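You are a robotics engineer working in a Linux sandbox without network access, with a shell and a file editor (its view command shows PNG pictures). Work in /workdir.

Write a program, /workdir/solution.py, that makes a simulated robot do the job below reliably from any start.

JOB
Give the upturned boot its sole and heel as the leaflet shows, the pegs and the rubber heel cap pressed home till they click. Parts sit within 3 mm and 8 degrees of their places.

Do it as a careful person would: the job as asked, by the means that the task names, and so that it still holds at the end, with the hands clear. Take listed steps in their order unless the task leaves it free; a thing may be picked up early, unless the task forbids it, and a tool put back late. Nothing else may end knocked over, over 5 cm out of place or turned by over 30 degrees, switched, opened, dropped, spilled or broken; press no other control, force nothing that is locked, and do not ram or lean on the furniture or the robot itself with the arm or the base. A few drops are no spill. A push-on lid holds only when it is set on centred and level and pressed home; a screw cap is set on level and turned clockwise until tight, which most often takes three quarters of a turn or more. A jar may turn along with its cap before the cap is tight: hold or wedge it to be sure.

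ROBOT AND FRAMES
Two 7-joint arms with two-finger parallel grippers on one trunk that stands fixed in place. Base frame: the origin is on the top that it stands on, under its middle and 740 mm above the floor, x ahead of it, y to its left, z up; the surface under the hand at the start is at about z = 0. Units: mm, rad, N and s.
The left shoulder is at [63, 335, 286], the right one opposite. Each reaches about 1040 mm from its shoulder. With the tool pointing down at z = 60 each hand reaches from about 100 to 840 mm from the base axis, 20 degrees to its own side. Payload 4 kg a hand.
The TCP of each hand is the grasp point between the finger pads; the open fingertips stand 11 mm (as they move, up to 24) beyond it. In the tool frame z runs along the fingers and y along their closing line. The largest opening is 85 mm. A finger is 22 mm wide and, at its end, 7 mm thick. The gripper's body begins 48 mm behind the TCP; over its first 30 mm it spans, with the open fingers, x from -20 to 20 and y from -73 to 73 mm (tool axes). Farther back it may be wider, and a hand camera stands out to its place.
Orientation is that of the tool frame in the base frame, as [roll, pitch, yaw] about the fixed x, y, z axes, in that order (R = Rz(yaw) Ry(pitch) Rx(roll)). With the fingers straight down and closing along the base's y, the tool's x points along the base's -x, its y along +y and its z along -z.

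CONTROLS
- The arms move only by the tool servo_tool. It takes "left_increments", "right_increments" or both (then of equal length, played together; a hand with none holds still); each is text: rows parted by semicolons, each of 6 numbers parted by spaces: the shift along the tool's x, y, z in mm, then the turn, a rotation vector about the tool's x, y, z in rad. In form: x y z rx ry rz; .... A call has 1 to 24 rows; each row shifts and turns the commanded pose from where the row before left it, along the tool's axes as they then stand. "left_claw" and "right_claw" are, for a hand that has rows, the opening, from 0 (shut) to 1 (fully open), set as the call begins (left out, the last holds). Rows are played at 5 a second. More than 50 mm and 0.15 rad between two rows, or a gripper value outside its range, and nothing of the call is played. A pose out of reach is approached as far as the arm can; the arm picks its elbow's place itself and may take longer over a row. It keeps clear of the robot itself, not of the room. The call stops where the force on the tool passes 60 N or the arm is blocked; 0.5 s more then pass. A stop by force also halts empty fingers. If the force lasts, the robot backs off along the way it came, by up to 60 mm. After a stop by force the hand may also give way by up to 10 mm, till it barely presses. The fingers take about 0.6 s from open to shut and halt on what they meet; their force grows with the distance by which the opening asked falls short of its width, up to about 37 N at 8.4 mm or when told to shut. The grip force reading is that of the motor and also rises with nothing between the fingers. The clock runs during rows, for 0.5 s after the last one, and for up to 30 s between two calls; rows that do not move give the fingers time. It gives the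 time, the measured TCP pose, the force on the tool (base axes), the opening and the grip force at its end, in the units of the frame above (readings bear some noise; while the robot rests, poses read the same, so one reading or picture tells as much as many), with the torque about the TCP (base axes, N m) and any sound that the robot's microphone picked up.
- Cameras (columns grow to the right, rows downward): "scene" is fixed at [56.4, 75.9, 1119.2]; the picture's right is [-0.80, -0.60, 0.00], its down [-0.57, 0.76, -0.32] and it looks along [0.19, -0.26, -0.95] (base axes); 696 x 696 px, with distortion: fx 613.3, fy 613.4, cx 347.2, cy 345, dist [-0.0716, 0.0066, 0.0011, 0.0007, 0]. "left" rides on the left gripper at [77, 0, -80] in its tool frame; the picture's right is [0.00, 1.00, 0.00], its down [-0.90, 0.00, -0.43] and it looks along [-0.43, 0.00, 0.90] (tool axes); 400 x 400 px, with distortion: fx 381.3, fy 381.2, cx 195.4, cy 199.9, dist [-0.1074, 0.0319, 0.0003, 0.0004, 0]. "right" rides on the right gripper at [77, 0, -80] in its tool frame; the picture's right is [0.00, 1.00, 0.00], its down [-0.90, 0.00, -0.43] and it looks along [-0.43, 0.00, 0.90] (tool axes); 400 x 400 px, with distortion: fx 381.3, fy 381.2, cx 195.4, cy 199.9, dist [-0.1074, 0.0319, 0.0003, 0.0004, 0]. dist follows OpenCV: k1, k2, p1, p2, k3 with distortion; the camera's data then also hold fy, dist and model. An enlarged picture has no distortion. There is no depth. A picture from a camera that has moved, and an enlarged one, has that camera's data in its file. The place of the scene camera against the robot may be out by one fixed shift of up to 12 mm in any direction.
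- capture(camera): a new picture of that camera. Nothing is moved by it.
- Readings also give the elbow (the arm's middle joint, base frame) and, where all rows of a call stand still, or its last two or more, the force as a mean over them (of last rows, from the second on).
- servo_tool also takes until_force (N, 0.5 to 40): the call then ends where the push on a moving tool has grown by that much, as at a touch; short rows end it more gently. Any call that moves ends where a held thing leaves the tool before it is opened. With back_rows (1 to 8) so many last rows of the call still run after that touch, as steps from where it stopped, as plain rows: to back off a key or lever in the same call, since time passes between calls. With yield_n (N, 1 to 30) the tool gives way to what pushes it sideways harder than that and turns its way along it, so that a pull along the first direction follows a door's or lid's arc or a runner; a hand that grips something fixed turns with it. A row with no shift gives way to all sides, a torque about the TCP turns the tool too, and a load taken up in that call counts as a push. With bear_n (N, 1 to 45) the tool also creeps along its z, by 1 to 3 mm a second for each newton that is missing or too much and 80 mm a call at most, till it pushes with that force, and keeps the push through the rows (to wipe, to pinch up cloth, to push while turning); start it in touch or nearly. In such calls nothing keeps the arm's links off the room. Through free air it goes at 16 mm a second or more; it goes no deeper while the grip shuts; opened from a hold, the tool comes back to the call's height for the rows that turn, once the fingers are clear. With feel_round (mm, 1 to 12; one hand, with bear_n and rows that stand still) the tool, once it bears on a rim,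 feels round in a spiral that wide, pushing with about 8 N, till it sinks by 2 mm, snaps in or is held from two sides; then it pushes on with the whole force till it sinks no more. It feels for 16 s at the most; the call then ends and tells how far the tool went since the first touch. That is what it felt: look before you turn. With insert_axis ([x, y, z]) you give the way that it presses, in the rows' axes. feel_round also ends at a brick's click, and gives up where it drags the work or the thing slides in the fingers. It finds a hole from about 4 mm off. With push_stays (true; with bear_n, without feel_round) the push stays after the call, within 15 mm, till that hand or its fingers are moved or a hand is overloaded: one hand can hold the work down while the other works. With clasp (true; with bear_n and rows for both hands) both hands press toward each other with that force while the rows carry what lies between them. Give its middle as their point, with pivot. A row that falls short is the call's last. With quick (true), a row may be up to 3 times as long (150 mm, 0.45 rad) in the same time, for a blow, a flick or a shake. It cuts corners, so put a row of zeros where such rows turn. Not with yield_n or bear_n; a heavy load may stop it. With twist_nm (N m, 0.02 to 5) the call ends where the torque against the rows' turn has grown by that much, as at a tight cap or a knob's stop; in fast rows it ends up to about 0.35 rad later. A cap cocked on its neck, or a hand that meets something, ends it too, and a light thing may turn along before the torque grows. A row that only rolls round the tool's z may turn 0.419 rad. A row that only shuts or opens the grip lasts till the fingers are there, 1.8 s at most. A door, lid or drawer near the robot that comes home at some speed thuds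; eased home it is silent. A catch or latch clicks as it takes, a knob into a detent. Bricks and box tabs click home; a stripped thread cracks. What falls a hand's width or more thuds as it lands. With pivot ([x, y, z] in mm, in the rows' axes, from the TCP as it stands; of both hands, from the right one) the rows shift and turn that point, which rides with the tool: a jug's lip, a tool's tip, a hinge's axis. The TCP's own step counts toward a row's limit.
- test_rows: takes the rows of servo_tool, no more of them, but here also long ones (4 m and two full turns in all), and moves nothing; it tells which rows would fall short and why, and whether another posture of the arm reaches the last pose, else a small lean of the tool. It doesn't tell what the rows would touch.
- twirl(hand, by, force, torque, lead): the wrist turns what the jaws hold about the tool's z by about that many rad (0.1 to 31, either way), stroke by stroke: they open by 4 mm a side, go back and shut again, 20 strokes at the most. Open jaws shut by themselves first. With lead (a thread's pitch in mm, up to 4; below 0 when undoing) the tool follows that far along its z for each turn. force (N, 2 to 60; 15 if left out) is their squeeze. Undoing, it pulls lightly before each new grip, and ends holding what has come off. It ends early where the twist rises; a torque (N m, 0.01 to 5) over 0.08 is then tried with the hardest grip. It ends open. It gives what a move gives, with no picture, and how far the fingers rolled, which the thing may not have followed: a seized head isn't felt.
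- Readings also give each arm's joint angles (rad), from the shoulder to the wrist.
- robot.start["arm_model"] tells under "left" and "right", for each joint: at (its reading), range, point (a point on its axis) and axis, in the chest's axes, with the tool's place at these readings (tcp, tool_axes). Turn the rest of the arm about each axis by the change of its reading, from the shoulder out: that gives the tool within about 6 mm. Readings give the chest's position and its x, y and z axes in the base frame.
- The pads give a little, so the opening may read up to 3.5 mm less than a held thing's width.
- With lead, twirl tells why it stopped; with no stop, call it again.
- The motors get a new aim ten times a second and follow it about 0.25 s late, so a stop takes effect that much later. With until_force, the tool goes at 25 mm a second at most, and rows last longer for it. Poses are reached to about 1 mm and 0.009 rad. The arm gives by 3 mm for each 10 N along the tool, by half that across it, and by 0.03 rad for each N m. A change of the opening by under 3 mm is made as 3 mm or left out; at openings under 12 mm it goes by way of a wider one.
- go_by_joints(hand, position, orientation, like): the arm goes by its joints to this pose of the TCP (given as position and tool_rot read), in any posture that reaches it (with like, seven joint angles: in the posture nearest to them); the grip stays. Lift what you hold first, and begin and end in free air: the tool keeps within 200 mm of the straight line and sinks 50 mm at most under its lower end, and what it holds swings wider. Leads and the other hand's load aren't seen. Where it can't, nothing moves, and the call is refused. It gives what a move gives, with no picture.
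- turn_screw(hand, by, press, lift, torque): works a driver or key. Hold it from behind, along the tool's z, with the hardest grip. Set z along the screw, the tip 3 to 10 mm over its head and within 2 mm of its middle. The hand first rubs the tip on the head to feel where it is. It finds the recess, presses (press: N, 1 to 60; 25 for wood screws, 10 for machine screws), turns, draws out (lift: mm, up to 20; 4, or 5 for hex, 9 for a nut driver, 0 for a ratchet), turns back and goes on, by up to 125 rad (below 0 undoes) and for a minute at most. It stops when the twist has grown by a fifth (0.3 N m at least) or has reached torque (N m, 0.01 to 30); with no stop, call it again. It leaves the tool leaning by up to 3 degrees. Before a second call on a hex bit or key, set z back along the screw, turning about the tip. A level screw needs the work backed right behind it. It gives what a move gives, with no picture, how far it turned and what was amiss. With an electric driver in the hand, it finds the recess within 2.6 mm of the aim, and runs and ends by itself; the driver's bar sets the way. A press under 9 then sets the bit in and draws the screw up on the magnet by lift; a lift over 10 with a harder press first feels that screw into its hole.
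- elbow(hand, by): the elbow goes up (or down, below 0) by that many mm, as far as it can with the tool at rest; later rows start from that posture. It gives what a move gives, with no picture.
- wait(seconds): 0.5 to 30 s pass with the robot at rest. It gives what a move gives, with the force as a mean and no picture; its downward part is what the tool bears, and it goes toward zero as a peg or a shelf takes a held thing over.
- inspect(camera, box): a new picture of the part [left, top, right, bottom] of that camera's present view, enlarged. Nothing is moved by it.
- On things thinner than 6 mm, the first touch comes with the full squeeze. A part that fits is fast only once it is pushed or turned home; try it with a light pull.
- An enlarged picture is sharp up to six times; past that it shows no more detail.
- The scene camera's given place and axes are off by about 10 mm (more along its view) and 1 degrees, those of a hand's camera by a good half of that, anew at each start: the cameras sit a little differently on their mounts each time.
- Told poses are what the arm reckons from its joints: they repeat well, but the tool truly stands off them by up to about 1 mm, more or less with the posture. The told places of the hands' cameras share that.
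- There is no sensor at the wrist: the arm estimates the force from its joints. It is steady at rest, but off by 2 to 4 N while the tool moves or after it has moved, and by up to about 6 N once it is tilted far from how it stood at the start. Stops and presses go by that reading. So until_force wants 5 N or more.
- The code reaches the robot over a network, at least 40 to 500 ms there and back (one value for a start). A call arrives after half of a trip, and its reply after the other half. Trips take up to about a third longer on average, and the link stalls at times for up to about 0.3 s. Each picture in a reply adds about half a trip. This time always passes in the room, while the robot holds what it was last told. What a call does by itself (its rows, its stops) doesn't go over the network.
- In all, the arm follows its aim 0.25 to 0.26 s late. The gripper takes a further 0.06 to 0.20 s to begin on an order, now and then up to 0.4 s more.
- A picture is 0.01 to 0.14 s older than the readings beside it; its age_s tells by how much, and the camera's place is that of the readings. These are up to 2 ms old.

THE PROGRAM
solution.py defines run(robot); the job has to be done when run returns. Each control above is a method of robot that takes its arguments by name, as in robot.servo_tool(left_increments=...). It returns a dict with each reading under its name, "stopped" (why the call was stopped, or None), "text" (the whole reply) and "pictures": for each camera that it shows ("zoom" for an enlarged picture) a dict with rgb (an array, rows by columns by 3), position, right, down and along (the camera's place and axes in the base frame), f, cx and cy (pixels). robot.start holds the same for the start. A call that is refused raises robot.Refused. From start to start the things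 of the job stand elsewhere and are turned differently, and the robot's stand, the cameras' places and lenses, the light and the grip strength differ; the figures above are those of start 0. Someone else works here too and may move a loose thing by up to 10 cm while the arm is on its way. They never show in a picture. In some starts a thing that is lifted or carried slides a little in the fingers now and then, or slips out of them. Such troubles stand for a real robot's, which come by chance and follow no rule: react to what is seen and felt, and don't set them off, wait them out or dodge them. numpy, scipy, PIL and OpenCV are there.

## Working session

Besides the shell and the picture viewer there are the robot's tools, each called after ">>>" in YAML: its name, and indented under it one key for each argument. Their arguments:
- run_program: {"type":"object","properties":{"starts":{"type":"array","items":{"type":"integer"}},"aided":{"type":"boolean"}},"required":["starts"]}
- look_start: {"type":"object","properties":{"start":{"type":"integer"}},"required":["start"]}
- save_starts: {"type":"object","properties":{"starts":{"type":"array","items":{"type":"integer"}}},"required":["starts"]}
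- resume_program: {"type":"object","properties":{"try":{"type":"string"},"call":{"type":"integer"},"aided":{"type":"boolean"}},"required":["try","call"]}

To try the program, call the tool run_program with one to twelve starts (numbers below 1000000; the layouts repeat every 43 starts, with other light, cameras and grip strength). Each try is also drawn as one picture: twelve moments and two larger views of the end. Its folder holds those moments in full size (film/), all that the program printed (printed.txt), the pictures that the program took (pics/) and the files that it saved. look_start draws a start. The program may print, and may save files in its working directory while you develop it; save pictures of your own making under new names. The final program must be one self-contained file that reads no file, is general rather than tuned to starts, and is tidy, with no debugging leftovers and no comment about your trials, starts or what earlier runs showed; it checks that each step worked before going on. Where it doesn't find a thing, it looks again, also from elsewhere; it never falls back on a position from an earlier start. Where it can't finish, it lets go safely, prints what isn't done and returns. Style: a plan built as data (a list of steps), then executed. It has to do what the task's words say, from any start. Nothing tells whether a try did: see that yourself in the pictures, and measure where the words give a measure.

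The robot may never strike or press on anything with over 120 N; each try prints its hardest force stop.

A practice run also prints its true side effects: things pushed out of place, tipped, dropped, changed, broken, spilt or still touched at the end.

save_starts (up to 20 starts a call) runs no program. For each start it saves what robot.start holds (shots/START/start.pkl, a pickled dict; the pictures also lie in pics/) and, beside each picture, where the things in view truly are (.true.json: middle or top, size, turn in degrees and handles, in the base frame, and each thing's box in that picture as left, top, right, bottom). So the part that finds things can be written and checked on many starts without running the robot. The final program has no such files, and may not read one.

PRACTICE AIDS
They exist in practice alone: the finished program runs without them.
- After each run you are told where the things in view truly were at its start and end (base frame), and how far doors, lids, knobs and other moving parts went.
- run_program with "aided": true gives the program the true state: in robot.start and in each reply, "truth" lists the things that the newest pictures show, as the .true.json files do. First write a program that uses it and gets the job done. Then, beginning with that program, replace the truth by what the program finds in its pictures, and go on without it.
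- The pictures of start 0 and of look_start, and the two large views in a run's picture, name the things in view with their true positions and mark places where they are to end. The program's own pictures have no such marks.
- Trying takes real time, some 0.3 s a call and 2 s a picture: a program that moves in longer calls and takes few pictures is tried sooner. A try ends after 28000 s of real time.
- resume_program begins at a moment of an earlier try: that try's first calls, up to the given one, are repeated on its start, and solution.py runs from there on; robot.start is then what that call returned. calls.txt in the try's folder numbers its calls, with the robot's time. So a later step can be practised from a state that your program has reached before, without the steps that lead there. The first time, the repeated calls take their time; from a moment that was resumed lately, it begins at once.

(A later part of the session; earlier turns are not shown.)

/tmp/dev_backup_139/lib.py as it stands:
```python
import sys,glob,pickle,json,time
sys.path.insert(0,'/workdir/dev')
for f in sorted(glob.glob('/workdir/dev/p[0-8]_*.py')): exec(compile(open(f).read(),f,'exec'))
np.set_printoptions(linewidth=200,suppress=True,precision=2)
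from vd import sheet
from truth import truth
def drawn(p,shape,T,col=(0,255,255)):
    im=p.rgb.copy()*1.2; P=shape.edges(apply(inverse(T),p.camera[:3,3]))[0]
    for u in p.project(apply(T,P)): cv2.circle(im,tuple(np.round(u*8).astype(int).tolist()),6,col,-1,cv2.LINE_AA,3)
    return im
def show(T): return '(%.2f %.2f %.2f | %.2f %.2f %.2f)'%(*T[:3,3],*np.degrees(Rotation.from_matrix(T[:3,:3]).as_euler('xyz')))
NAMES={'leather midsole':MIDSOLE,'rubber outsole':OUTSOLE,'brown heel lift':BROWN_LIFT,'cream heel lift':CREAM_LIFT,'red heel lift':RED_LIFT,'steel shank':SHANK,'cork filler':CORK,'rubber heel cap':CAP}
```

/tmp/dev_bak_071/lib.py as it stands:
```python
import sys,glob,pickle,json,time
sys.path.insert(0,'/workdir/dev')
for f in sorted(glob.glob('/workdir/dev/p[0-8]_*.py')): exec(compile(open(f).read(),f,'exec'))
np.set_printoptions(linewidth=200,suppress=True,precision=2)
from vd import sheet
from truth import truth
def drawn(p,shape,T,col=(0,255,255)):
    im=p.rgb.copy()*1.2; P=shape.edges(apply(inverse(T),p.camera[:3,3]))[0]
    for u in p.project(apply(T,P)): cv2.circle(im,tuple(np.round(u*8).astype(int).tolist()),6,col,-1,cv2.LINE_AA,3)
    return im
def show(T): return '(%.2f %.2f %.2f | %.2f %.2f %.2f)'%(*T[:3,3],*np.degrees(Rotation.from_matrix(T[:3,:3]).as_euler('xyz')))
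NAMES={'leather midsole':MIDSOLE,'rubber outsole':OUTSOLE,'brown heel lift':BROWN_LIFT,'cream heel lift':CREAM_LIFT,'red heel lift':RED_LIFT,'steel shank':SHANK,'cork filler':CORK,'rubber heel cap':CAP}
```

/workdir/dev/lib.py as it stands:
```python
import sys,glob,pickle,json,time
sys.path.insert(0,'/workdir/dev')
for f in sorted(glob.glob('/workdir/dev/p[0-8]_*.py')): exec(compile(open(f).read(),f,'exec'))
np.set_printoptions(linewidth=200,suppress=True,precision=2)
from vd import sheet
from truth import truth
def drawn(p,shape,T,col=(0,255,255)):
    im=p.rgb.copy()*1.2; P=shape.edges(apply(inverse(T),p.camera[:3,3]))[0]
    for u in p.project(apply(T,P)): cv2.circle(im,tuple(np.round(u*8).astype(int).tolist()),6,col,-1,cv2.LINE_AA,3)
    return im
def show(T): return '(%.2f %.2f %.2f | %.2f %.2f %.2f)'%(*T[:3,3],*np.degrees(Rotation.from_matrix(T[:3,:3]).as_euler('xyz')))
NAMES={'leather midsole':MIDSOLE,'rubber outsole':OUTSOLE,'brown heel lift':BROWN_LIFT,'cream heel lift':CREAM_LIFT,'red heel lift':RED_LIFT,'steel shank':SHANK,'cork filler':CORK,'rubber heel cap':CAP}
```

>>> run_program:
  starts: [331,332,333,335,336,337,338,339,340,341,342]

```text
start 331: the program ran to its end; ended at 677 s after 335 calls; force stops 0; side effects: none; picture: runs/148_start331/film.png
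truly, at the start (base frame, mm): leather midsole middle [226.0, 191.0, 5.0], turned 93.0 degrees; rubber outsole middle [423.0, 249.0, 11.0], turned -173.0 degrees; brown heel lift middle [446.0, -218.0, 19.0], turned -96.0 degrees; cream heel lift middle [464.0, -49.0, 19.0], turned -96.0 degrees; red heel lift middle [455.0, -134.0, 19.0], turned -96.0 degrees; steel shank middle [365.0, -39.0, 19.0], turned -96.0 degrees; cork filler middle [356.0, -124.0, 19.0], turned -96.0 degrees; beech peg middle [219.0, -81.0, 21.0], turned -76.0 degrees; beech peg middle [229.0, -120.0, 21.0], turned -76.0 degrees; beech peg middle [238.0, -159.0, 21.0], turned -76.0 degrees; rubber heel cap middle [346.0, -208.0, 21.0], turned -96.0 degrees; heel board middle [401.0, -129.0, 9.0], turned -96.0 degrees; leaflet middle [641.0, 265.0, 133.0], turned -92.0 degrees; peg block middle [229.0, -120.0, 8.0], turned -76.0 degrees
truly, at the end (base frame, mm): leather midsole middle [317.0, 146.0, 150.0], turned -90.0 degrees; rubber outsole middle [317.0, 147.0, 154.0], turned -90.0 degrees; brown heel lift middle [317.0, 215.0, 154.0], turned -90.0 degrees; cream heel lift middle [317.0, 215.0, 159.0], turned -90.0 degrees; red heel lift middle [318.0, 214.0, 163.0], turned -90.0 degrees; beech peg middle [305.0, 204.0, 152.0], turned -75.0 degrees; beech peg middle [329.0, 204.0, 152.0], turned -75.0 degrees; beech peg middle [317.0, 226.0, 152.0], turned -30.0 degrees; rubber heel cap middle [317.0, 213.0, 170.0], turned -90.0 degrees; peg block middle [229.0, -120.0, 8.0], turned -76.0 degrees; heel board middle [401.0, -129.0, 9.0], turned -96.0 degrees; sole board middle [377.0, 417.0, 14.0], turned -90.0 degrees; leaflet middle [641.0, 265.0, 133.0], turned -92.0 degrees
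The sole and the heel are fitted.

start 332: the program ran to its end; ended at 603 s after 335 calls; force stops 0; side effects: none; picture: runs/148_start332/film.png
truly, at the start (base frame, mm): leather midsole middle [357.0, 354.0, 22.0], turned -83.0 degrees; rubber outsole middle [194.0, 203.0, 9.0], turned -9.0 degrees; brown heel lift middle [450.0, -334.0, 19.0], turned -97.0 degrees; cream heel lift middle [469.0, -165.0, 19.0], turned -97.0 degrees; red heel lift middle [459.0, -250.0, 19.0], turned -97.0 degrees; steel shank middle [370.0, -155.0, 19.0], turned -97.0 degrees; cork filler middle [360.0, -239.0, 19.0], turned -97.0 degrees; beech peg middle [166.0, -56.0, 21.0], turned -107.0 degrees; beech peg middle [155.0, -94.0, 21.0], turned -107.0 degrees; beech peg middle [143.0, -133.0, 21.0], turned -107.0 degrees; rubber heel cap middle [350.0, -323.0, 21.0], turned -97.0 degrees; leaflet middle [633.0, 58.0, 133.0], turned -90.0 degrees; heel board middle [405.0, -245.0, 9.0], turned -97.0 degrees
truly, at the end (base frame, mm): leather midsole middle [318.0, 47.0, 150.0], turned -91.0 degrees; rubber outsole middle [318.0, 46.0, 154.0], turned -91.0 degrees; brown heel lift middle [317.0, 115.0, 154.0], turned -91.0 degrees; cream heel lift middle [317.0, 115.0, 159.0], turned -91.0 degrees; red heel lift middle [317.0, 115.0, 163.0], turned -91.0 degrees; beech peg middle [329.0, 104.0, 152.0], turned -75.0 degrees; beech peg middle [317.0, 126.0, 152.0], turned -105.0 degrees; rubber heel cap middle [317.0, 113.0, 170.0], turned -90.0 degrees; peg block middle [155.0, -94.0, 8.0], turned -107.0 degrees; leaflet middle [633.0, 58.0, 133.0], turned -90.0 degrees; heel board middle [405.0, -245.0, 9.0], turned -97.0 degrees; sole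 board middle [285.0, 318.0, 14.0], turned -71.0 degrees
rubber outsole: it yields, and has to be taken by its middle
The sole and the heel are fitted.

start 333: the program ran to its end; ended at 635 s after 340 calls; force stops 0; side effects: none; picture: runs/148_start333/film.png
truly, at the start (base frame, mm): leather midsole middle [326.0, 346.0, 15.0], turned 26.0 degrees; rubber outsole middle [138.0, 64.0, 6.0], turned -112.0 degrees; brown heel lift middle [399.0, -366.0, 19.0], turned -87.0 degrees; cream heel lift middle [390.0, -197.0, 19.0], turned -87.0 degrees; red heel lift middle [394.0, -282.0, 19.0], turned -87.0 degrees; steel shank middle [290.0, -204.0, 19.0], turned -87.0 degrees; cork filler middle [295.0, -289.0, 19.0], turned -87.0 degrees; beech peg middle [58.0, -130.0, 21.0], turned -59.0 degrees; beech peg middle [78.0, -164.0, 21.0], turned -59.0 degrees; beech peg middle [99.0, -198.0, 21.0], turned -59.0 degrees; rubber heel cap middle [300.0, -373.0, 21.0], turned -87.0 degrees; leaflet middle [573.0, -38.0, 133.0], turned -90.0 degrees; heel board middle [340.0, -286.0, 9.0], turned -87.0 degrees
truly, at the end (base frame, mm): leather midsole middle [267.0, -3.0, 150.0], turned -90.0 degrees; rubber outsole middle [267.0, -3.0, 154.0], turned -90.0 degrees; brown heel lift middle [266.0, 65.0, 154.0], turned -90.0 degrees; cream heel lift middle [266.0, 64.0, 159.0], turned -90.0 degrees; red heel lift middle [266.0, 64.0, 163.0], turned -89.0 degrees; beech peg middle [279.0, 54.0, 152.0], turned -89.0 degrees; beech peg middle [267.0, 76.0, 152.0], turned -135.0 degrees; rubber heel cap middle [267.0, 63.0, 170.0], turned -91.0 degrees; peg block middle [78.0, -164.0, 8.0], turned -59.0 degrees; leaflet middle [573.0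, -38.0, 133.0], turned -90.0 degrees; heel board middle [340.0, -286.0, 9.0], turned -87.0 degrees; sole board middle [317.0, 311.0, 14.0], turned -92.0 degrees
rubber outsole: it yields, and has to be taken by its middle
The sole and the heel are fitted.

start 335: the program ran to its end; ended at 603 s after 335 calls; force stops 0; side effects: none; picture: runs/148_start335/film.png
truly, at the start (base frame, mm): leather midsole middle [416.0, 461.0, 13.0], turned 104.0 degrees; rubber outsole middle [203.0, 446.0, 14.0], turned -157.0 degrees; brown heel lift middle [479.0, -247.0, 19.0], turned -93.0 degrees; cream heel lift middle [487.0, -78.0, 19.0], turned -93.0 degrees; red heel lift middle [483.0, -163.0, 19.0], turned -93.0 degrees; steel shank middle [387.0, -74.0, 19.0], turned -93.0 degrees; cork filler middle [384.0, -159.0, 19.0], turned -93.0 degrees; beech peg middle [162.0, -7.0, 21.0], turned -71.0 degrees; beech peg middle [174.0, -45.0, 21.0], turned -71.0 degrees; beech peg middle [187.0, -82.0, 21.0], turned -71.0 degrees; rubber heel cap middle [379.0, -244.0, 21.0], turned -93.0 degrees; heel board middle [429.0, -161.0, 9.0], turned -93.0 degrees; leaflet middle [595.0, 206.0, 133.0], turned -89.0 degrees; peg block middle [174.0, -45.0, 8.0], turned -71.0 degrees
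truly, at the end (base frame, mm): leather midsole middle [318.0, 146.0, 150.0], turned -90.0 degrees; rubber outsole middle [318.0, 147.0, 154.0], turned -90.0 degrees; brown heel lift middle [317.0, 215.0, 154.0], turned -90.0 degrees; cream heel lift middle [317.0, 215.0, 159.0], turned -90.0 degrees; red heel lift middle [317.0, 214.0, 163.0], turned -89.0 degrees; beech peg middle [305.0, 204.0, 152.0], turned -89.0 degrees; beech peg middle [329.0, 204.0, 152.0], turned -90.0 degrees; rubber heel cap middle [317.0, 213.0, 170.0], turned -90.0 degrees; peg block middle [175.0, -45.0, 8.0], turned -71.0 degrees; leaflet middle [595.0, 206.0, 133.0], turned -89.0 degrees; heel board middle [429.0, -161.0, 9.0], turned -93.0 degrees; sole board middle [311.0, 431.0, 14.0], turned -111.0 degrees
rubber outsole: it yields, and has to be taken by its middle
rubber outsole: the left hand was stopped on its way: stopped in row 4 (left hand): the held thing left the tool; the commanded pose is now the measured one
rubber outsole: the fingers met something on their way down
The sole and the heel are fitted.

start 336: the program ran to its end; ended at 803 s after 398 calls; force stops 0; side effects: none; picture: runs/148_start336/film.png
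truly, at the start (base frame, mm): leather midsole middle [425.0, 125.0, 9.0], turned -143.0 degrees; rubber outsole middle [253.0, 222.0, 9.0], turned 76.0 degrees; brown heel lift middle [474.0, -327.0, 19.0], turned -85.0 degrees; cream heel lift middle [458.0, -159.0, 19.0], turned -85.0 degrees; red heel lift middle [466.0, -244.0, 19.0], turned -85.0 degrees; steel shank middle [359.0, -169.0, 19.0], turned -85.0 degrees; cork filler middle [367.0, -254.0, 19.0], turned -85.0 degrees; beech peg middle [134.0, -51.0, 21.0], turned -113.0 degrees; beech peg middle [118.0, -88.0, 21.0], turned -113.0 degrees; beech peg middle [103.0, -125.0, 21.0], turned -113.0 degrees; rubber heel cap middle [374.0, -338.0, 21.0], turned -85.0 degrees; leaflet middle [639.0, 72.0, 133.0], turned -91.0 degrees; heel board middle [412.0, -249.0, 9.0], turned -85.0 degrees
truly, at the end (base frame, mm): leather midsole middle [318.0, 47.0, 150.0], turned -90.0 degrees; rubber outsole middle [318.0, 47.0, 154.0], turned -90.0 degrees; brown heel lift middle [317.0, 114.0, 154.0], turned -90.0 degrees; cream heel lift middle [317.0, 115.0, 159.0], turned -90.0 degrees; red heel lift middle [317.0, 114.0, 163.0], turned -90.0 degrees; beech peg middle [329.0, 104.0, 152.0], turned -165.0 degrees; rubber heel cap middle [317.0, 113.0, 170.0], turned -90.0 degrees; peg block middle [119.0, -88.0, 8.0], turned -112.0 degrees; leaflet middle [639.0, 72.0, 133.0], turned -91.0 degrees; heel board middle [412.0, -250.0, 9.0], turned -85.0 degrees; sole board middle [377.0, 319.0, 14.0], turned -91.0 degrees
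cork filler: the right arm was stopped on its way: stopped (right hand): the held thing left the tool; the commanded pose is now the measured one
cork filler: the fingers met something on their way down
rubber outsole: it yields, and has to be taken by its middle
rubber outsole: it yields, and has to be taken by its middle
The sole and the heel are fitted.

start 337: the program ran to its end; ended at 671 s after 340 calls; force stops 0; side effects: none; picture: runs/148_start337/film.png
truly, at the start (base frame, mm): leather midsole middle [491.0, 371.0, 14.0], turned 98.0 degrees; rubber outsole middle [258.0, 256.0, 10.0], turned 120.0 degrees; brown heel lift middle [453.0, -348.0, 19.0], turned -97.0 degrees; cream heel lift middle [473.0, -180.0, 19.0], turned -97.0 degrees; red heel lift middle [463.0, -264.0, 19.0], turned -97.0 degrees; steel shank middle [374.0, -169.0, 19.0], turned -97.0 degrees; cork filler middle [364.0, -253.0, 19.0], turned -97.0 degrees; beech peg middle [208.0, -164.0, 21.0], turned -89.0 degrees; beech peg middle [209.0, -204.0, 21.0], turned -89.0 degrees; rubber heel cap middle [353.0, -337.0, 21.0], turned -97.0 degrees; leaflet middle [643.0, 58.0, 133.0], turned -92.0 degrees; heel board middle [409.0, -259.0, 9.0], turned -97.0 degrees; peg block middle [209.0, -204.0, 8.0], turned -89.0 degrees
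truly, at the end (base frame, mm): leather midsole middle [318.0, 47.0, 150.0], turned -90.0 degrees; rubber outsole middle [318.0, 47.0, 154.0], turned -90.0 degrees; brown heel lift middle [317.0, 115.0, 154.0], turned -90.0 degrees; cream heel lift middle [317.0, 114.0, 159.0], turned -90.0 degrees; red heel lift middle [317.0, 114.0, 163.0], turned -90.0 degrees; beech peg middle [329.0, 104.0, 152.0], turned -60.0 degrees; rubber heel cap middle [317.0, 113.0, 170.0], turned -90.0 degrees; peg block middle [209.0, -204.0, 8.0], turned -89.0 degrees; leaflet middle [643.0, 58.0, 133.0], turned -92.0 degrees; sole board middle [402.0, 288.0, 14.0], turned -93.0 degrees; heel board middle [409.0, -259.0, 9.0], turned -97.0 degrees
rubber outsole: it yields, and has to be taken by its middle
The sole and the heel are fitted.

start 338: the program ran to its end; ended at 578 s after 315 calls; force stops 0; side effects: none; picture: runs/148_start338/film.png
truly, at the start (base frame, mm): leather midsole middle [487.0, 73.0, 5.0], turned 93.0 degrees; rubber outsole middle [123.0, 156.0, 9.0], turned -132.0 degrees; brown heel lift middle [452.0, -318.0, 19.0], turned -89.0 degrees; cream heel lift middle [450.0, -148.0, 19.0], turned -89.0 degrees; red heel lift middle [451.0, -233.0, 19.0], turned -89.0 degrees; steel shank middle [350.0, -150.0, 19.0], turned -89.0 degrees; cork filler middle [351.0, -235.0, 19.0], turned -89.0 degrees; beech peg middle [217.0, -71.0, 21.0], turned -103.0 degrees; beech peg middle [208.0, -110.0, 21.0], turned -103.0 degrees; beech peg middle [199.0, -149.0, 21.0], turned -103.0 degrees; rubber heel cap middle [352.0, -320.0, 21.0], turned -89.0 degrees; leaflet middle [641.0, 67.0, 133.0], turned -90.0 degrees; spindle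 middle [396.0, -806.0, 24.0], turned -90.0 degrees; heel board middle [396.0, -235.0, 9.0], turned -89.0 degrees
truly, at the end (base frame, mm): leather midsole middle [318.0, 46.0, 150.0], turned -90.0 degrees; rubber outsole middle [318.0, 46.0, 154.0], turned -90.0 degrees; brown heel lift middle [317.0, 115.0, 154.0], turned -89.0 degrees; cream heel lift middle [316.0, 115.0, 159.0], turned -89.0 degrees; red heel lift middle [317.0, 114.0, 163.0], turned -89.0 degrees; beech peg middle [305.0, 104.0, 152.0], turned -134.0 degrees; rubber heel cap middle [317.0, 113.0, 170.0], turned -90.0 degrees; peg block middle [208.0, -110.0, 8.0], turned -103.0 degrees; sole board middle [267.0, 349.0, 14.0], turned -79.0 degrees; leaflet middle [641.0, 67.0, 133.0], turned -90.0 degrees; heel board middle [396.0, -235.0, 9.0], turned -89.0 degrees
rubber outsole: it yields, and has to be taken by its middle
The sole and the heel are fitted.

start 339: the program ran to its end; ended at 588 s after 321 calls; force stops 0; side effects: none; picture: runs/148_start339/film.png
truly, at the start (base frame, mm): leather midsole middle [384.0, 384.0, 17.0], turned 29.0 degrees; rubber outsole middle [168.0, 82.0, 6.0], turned 154.0 degrees; brown heel lift middle [483.0, -279.0, 19.0], turned -86.0 degrees; cream heel lift middle [472.0, -110.0, 19.0], turned -86.0 degrees; red heel lift middle [478.0, -195.0, 19.0], turned -86.0 degrees; steel shank middle [373.0, -117.0, 19.0], turned -86.0 degrees; cork filler middle [378.0, -202.0, 19.0], turned -86.0 degrees; beech peg middle [174.0, -107.0, 21.0], turned -69.0 degrees; beech peg middle [188.0, -144.0, 21.0], turned -69.0 degrees; beech peg middle [203.0, -182.0, 21.0], turned -69.0 degrees; rubber heel cap middle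 [383.0, -287.0, 21.0], turned -86.0 degrees; leaflet middle [647.0, 69.0, 133.0], turned -89.0 degrees; heel board middle [423.0, -199.0, 9.0], turned -86.0 degrees
truly, at the end (base frame, mm): leather midsole middle [318.0, 46.0, 150.0], turned -90.0 degrees; rubber outsole middle [318.0, 47.0, 154.0], turned -90.0 degrees; brown heel lift middle [317.0, 114.0, 154.0], turned -90.0 degrees; cream heel lift middle [317.0, 114.0, 159.0], turned -90.0 degrees; red heel lift middle [317.0, 113.0, 163.0], turned -90.0 degrees; beech peg middle [305.0, 104.0, 152.0], turned -75.0 degrees; beech peg middle [329.0, 104.0, 152.0], turned -104.0 degrees; beech peg middle [317.0, 126.0, 152.0], turned -45.0 degrees; rubber heel cap middle [317.0, 113.0, 170.0], turned -90.0 degrees; peg block middle [188.0, -144.0, 8.0], turned -69.0 degrees; heel board middle [423.0, -199.0, 9.0], turned -86.0 degrees; leaflet middle [647.0, 69.0, 133.0], turned -89.0 degrees; sole board middle [292.0, 299.0, 14.0], turned -73.0 degrees
rubber outsole: it yields, and has to be taken by its middle
The sole and the heel are fitted.

start 340: the program ran to its end; ended at 661 s after 353 calls; force stops 0; side effects: none; picture: runs/148_start340/film.png
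truly, at the start (base frame, mm): leather midsole middle [429.0, 346.0, 12.0], turned 7.0 degrees; rubber outsole middle [293.0, 496.0, 17.0], turned 96.0 degrees; brown heel lift middle [453.0, -211.0, 19.0], turned -88.0 degrees; cream heel lift middle [448.0, -41.0, 19.0], turned -88.0 degrees; red heel lift middle [450.0, -127.0, 19.0], turned -88.0 degrees; steel shank middle [348.0, -46.0, 19.0], turned -88.0 degrees; cork filler middle [351.0, -131.0, 19.0], turned -88.0 degrees; beech peg middle [244.0, -14.0, 21.0], turned -83.0 degrees; beech peg middle [249.0, -54.0, 21.0], turned -83.0 degrees; beech peg middle [254.0, -94.0, 21.0], turned -83.0 degrees; rubber heel cap middle [353.0, -215.0, 21.0], turned -88.0 degrees; leaflet middle [646.0, 160.0, 133.0], turned -90.0 degrees; heel board middle [396.0, -129.0, 9.0], turned -88.0 degrees; peg block middle [249.0, -54.0, 8.0], turned -83.0 degrees
truly, at the end (base frame, mm): leather midsole middle [318.0, 147.0, 150.0], turned -90.0 degrees; rubber outsole middle [318.0, 146.0, 154.0], turned -90.0 degrees; brown heel lift middle [316.0, 215.0, 154.0], turned -90.0 degrees; cream heel lift middle [317.0, 214.0, 159.0], turned -90.0 degrees; red heel lift middle [317.0, 214.0, 163.0], turned -90.0 degrees; beech peg middle [305.0, 204.0, 152.0], turned -137.0 degrees; beech peg middle [329.0, 204.0, 152.0], turned -75.0 degrees; beech peg middle [317.0, 226.0, 152.0], turned -60.0 degrees; rubber heel cap middle [317.0, 213.0, 170.0], turned -90.0 degrees; peg block middle [249.0, -54.0, 8.0], turned -83.0 degrees; heel board middle [396.0, -129.0, 9.0], turned -88.0 degrees; leaflet middle [646.0, 160.0, 133.0], turned -90.0 degrees; sole board middle [397.0, 433.0, 14.0], turned -80.0 degrees
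leather midsole: the fingers met something on their way down
rubber outsole: it yields, and has to be taken by its middle
rubber outsole: it yields, and has to be taken by its middle
The sole and the heel are fitted.

start 341: the program ran to its end; ended at 696 s after 355 calls; force stops 0; side effects: none; picture: runs/148_start341/film.png
truly, at the start (base frame, mm): leather midsole middle [363.0, 403.0, 25.0], turned -85.0 degrees; rubber outsole middle [196.0, 436.0, 13.0], turned 12.0 degrees; brown heel lift middle [484.0, -172.0, 19.0], turned -89.0 degrees; cream heel lift middle [481.0, -2.0, 19.0], turned -89.0 degrees; red heel lift middle [483.0, -87.0, 19.0], turned -89.0 degrees; steel shank middle [381.0, -5.0, 19.0], turned -89.0 degrees; cork filler middle [383.0, -90.0, 19.0], turned -89.0 degrees; beech peg middle [219.0, 13.0, 21.0], turned -101.0 degrees; beech peg middle [211.0, -27.0, 21.0], turned -101.0 degrees; beech peg middle [203.0, -66.0, 21.0], turned -101.0 degrees; rubber heel cap middle [384.0, -175.0, 21.0], turned -89.0 degrees; leaflet middle [591.0, 287.0, 133.0], turned -78.0 degrees; heel board middle [428.0, -89.0, 9.0], turned -89.0 degrees; sole board middle [308.0, 399.0, 14.0], turned -85.0 degrees; peg block middle [211.0, -27.0, 8.0], turned -101.0 degrees
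truly, at the end (base frame, mm): leather midsole middle [318.0, 147.0, 150.0], turned -90.0 degrees; rubber outsole middle [318.0, 147.0, 154.0], turned -90.0 degrees; brown heel lift middle [317.0, 215.0, 154.0], turned -90.0 degrees; cream heel lift middle [317.0, 215.0, 159.0], turned -90.0 degrees; red heel lift middle [318.0, 214.0, 163.0], turned -90.0 degrees; beech peg middle [305.0, 204.0, 152.0], turned -135.0 degrees; beech peg middle [329.0, 204.0, 152.0], turned -135.0 degrees; beech peg middle [317.0, 226.0, 152.0], turned -90.0 degrees; rubber heel cap middle [317.0, 213.0, 170.0], turned -90.0 degrees; peg block middle [211.0, -27.0, 8.0], turned -101.0 degrees; heel board middle [432.0, -87.0, 9.0], turned -87.0 degrees; leaflet middle [591.0, 287.0, 133.0], turned -78.0 degrees; sole board middle [308.0, 399.0, 14.0], turned -85.0 degrees
rubber heel cap: the right arm was stopped on its way: stopped (right hand): the held thing left the tool; the commanded pose is now the measured one
rubber heel cap: the right hand was stopped on its way: stopped in row 6 (right hand): the force on the tool changed by as much as was asked; the commanded pose now lies on the row's line, as far along as the tool got
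The sole and the heel are fitted.

start 342: the program ran to its end; ended at 672 s after 347 calls; force stops 0; side effects: none; picture: runs/148_start342/film.png
truly, at the start (base frame, mm): leather midsole middle [384.0, 190.0, 15.0], turned -115.0 degrees; rubber outsole middle [149.0, 141.0, 10.0], turned 133.0 degrees; brown heel lift middle [477.0, -453.0, 19.0], turned -80.0 degrees; cream heel lift middle [448.0, -286.0, 19.0], turned -80.0 degrees; red heel lift middle [463.0, -371.0, 19.0], turned -80.0 degrees; steel shank middle [350.0, -304.0, 19.0], turned -80.0 degrees; cork filler middle [365.0, -388.0, 19.0], turned -80.0 degrees; beech peg middle [181.0, -328.0, 21.0], turned -112.0 degrees; beech peg middle [166.0, -365.0, 21.0], turned -112.0 degrees; beech peg middle [151.0, -402.0, 21.0], turned -112.0 degrees; rubber heel cap middle [379.0, -472.0, 21.0], turned -80.0 degrees; leaflet middle [646.0, -135.0, 133.0], turned -89.0 degrees; heel board middle [409.0, -381.0, 9.0], turned -80.0 degrees
truly, at the end (base frame, mm): leather midsole middle [318.0, -153.0, 150.0], turned -90.0 degrees; rubber outsole middle [317.0, -153.0, 154.0], turned -90.0 degrees; brown heel lift middle [317.0, -85.0, 154.0], turned -90.0 degrees; cream heel lift middle [317.0, -86.0, 159.0], turned -90.0 degrees; red heel lift middle [316.0, -87.0, 163.0], turned -89.0 degrees; beech peg middle [329.0, -96.0, 152.0], turned -45.0 degrees; rubber heel cap middle [317.0, -87.0, 170.0], turned -90.0 degrees; heel board middle [409.0, -381.0, 9.0], turned -80.0 degrees; peg block middle [166.0, -365.0, 8.0], turned -112.0 degrees; leaflet middle [646.0, -135.0, 133.0], turned -89.0 degrees; sole board middle [295.0, 121.0, 14.0], turned -92.0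 degrees
cork filler: the fingers did not close on it
cork filler: the fingers did not close on it
The sole and the heel are fitted.
```

```bash
cd /workdir; python3 /tmp/hid.py 148 "{331:(317,146),332:(318,47),333:(267,-3),335:(318,146),336:(318,47),337:(318,47),338:(318,46),339:(318,46),340:(318,147),341:(318,147),342:(318,-153)}" | tail -5; cmp solution.py runs/148_start342/solution.py && echo "same as tested"; head -14 solution.py; grep -n -i "pickle\|open('\|open(\"\|truth\|debug\|trial\|TODO\|start [0-9]" solution.py; awk 'length>120' solution.py | wc -l
```

```text
same as tested
"""Gives the upturned boot its pegs, shank, filler, soles, heel lifts and heel cap.

The hands' cameras find each part by its colour and outline and measure its pose by its edges. Each part is measured
where it lies, again in the fingers, and once more on the boot. Lengths are in mm, poses are 4 x 4 matrices.
"""
from collections import Counter, namedtuple
from itertools import chain, cycle, islice, product

import cv2
import numpy as np
from scipy.interpolate import CubicSpline
from scipy.linalg import block_diag
from scipy.ndimage import gaussian_filter1d
from scipy.optimize import least_squares
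0
```

View /workdir/pics/hidden.png

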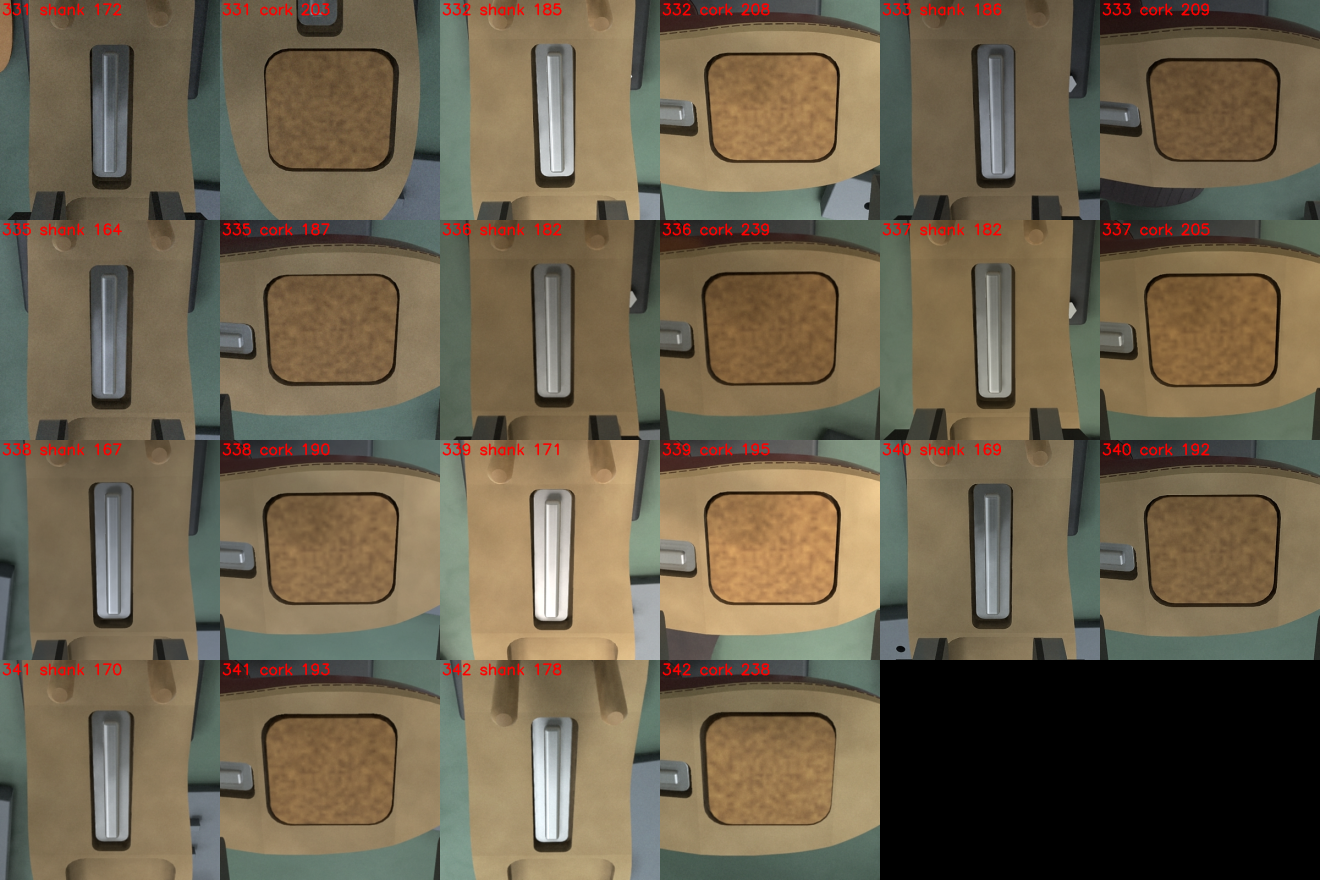

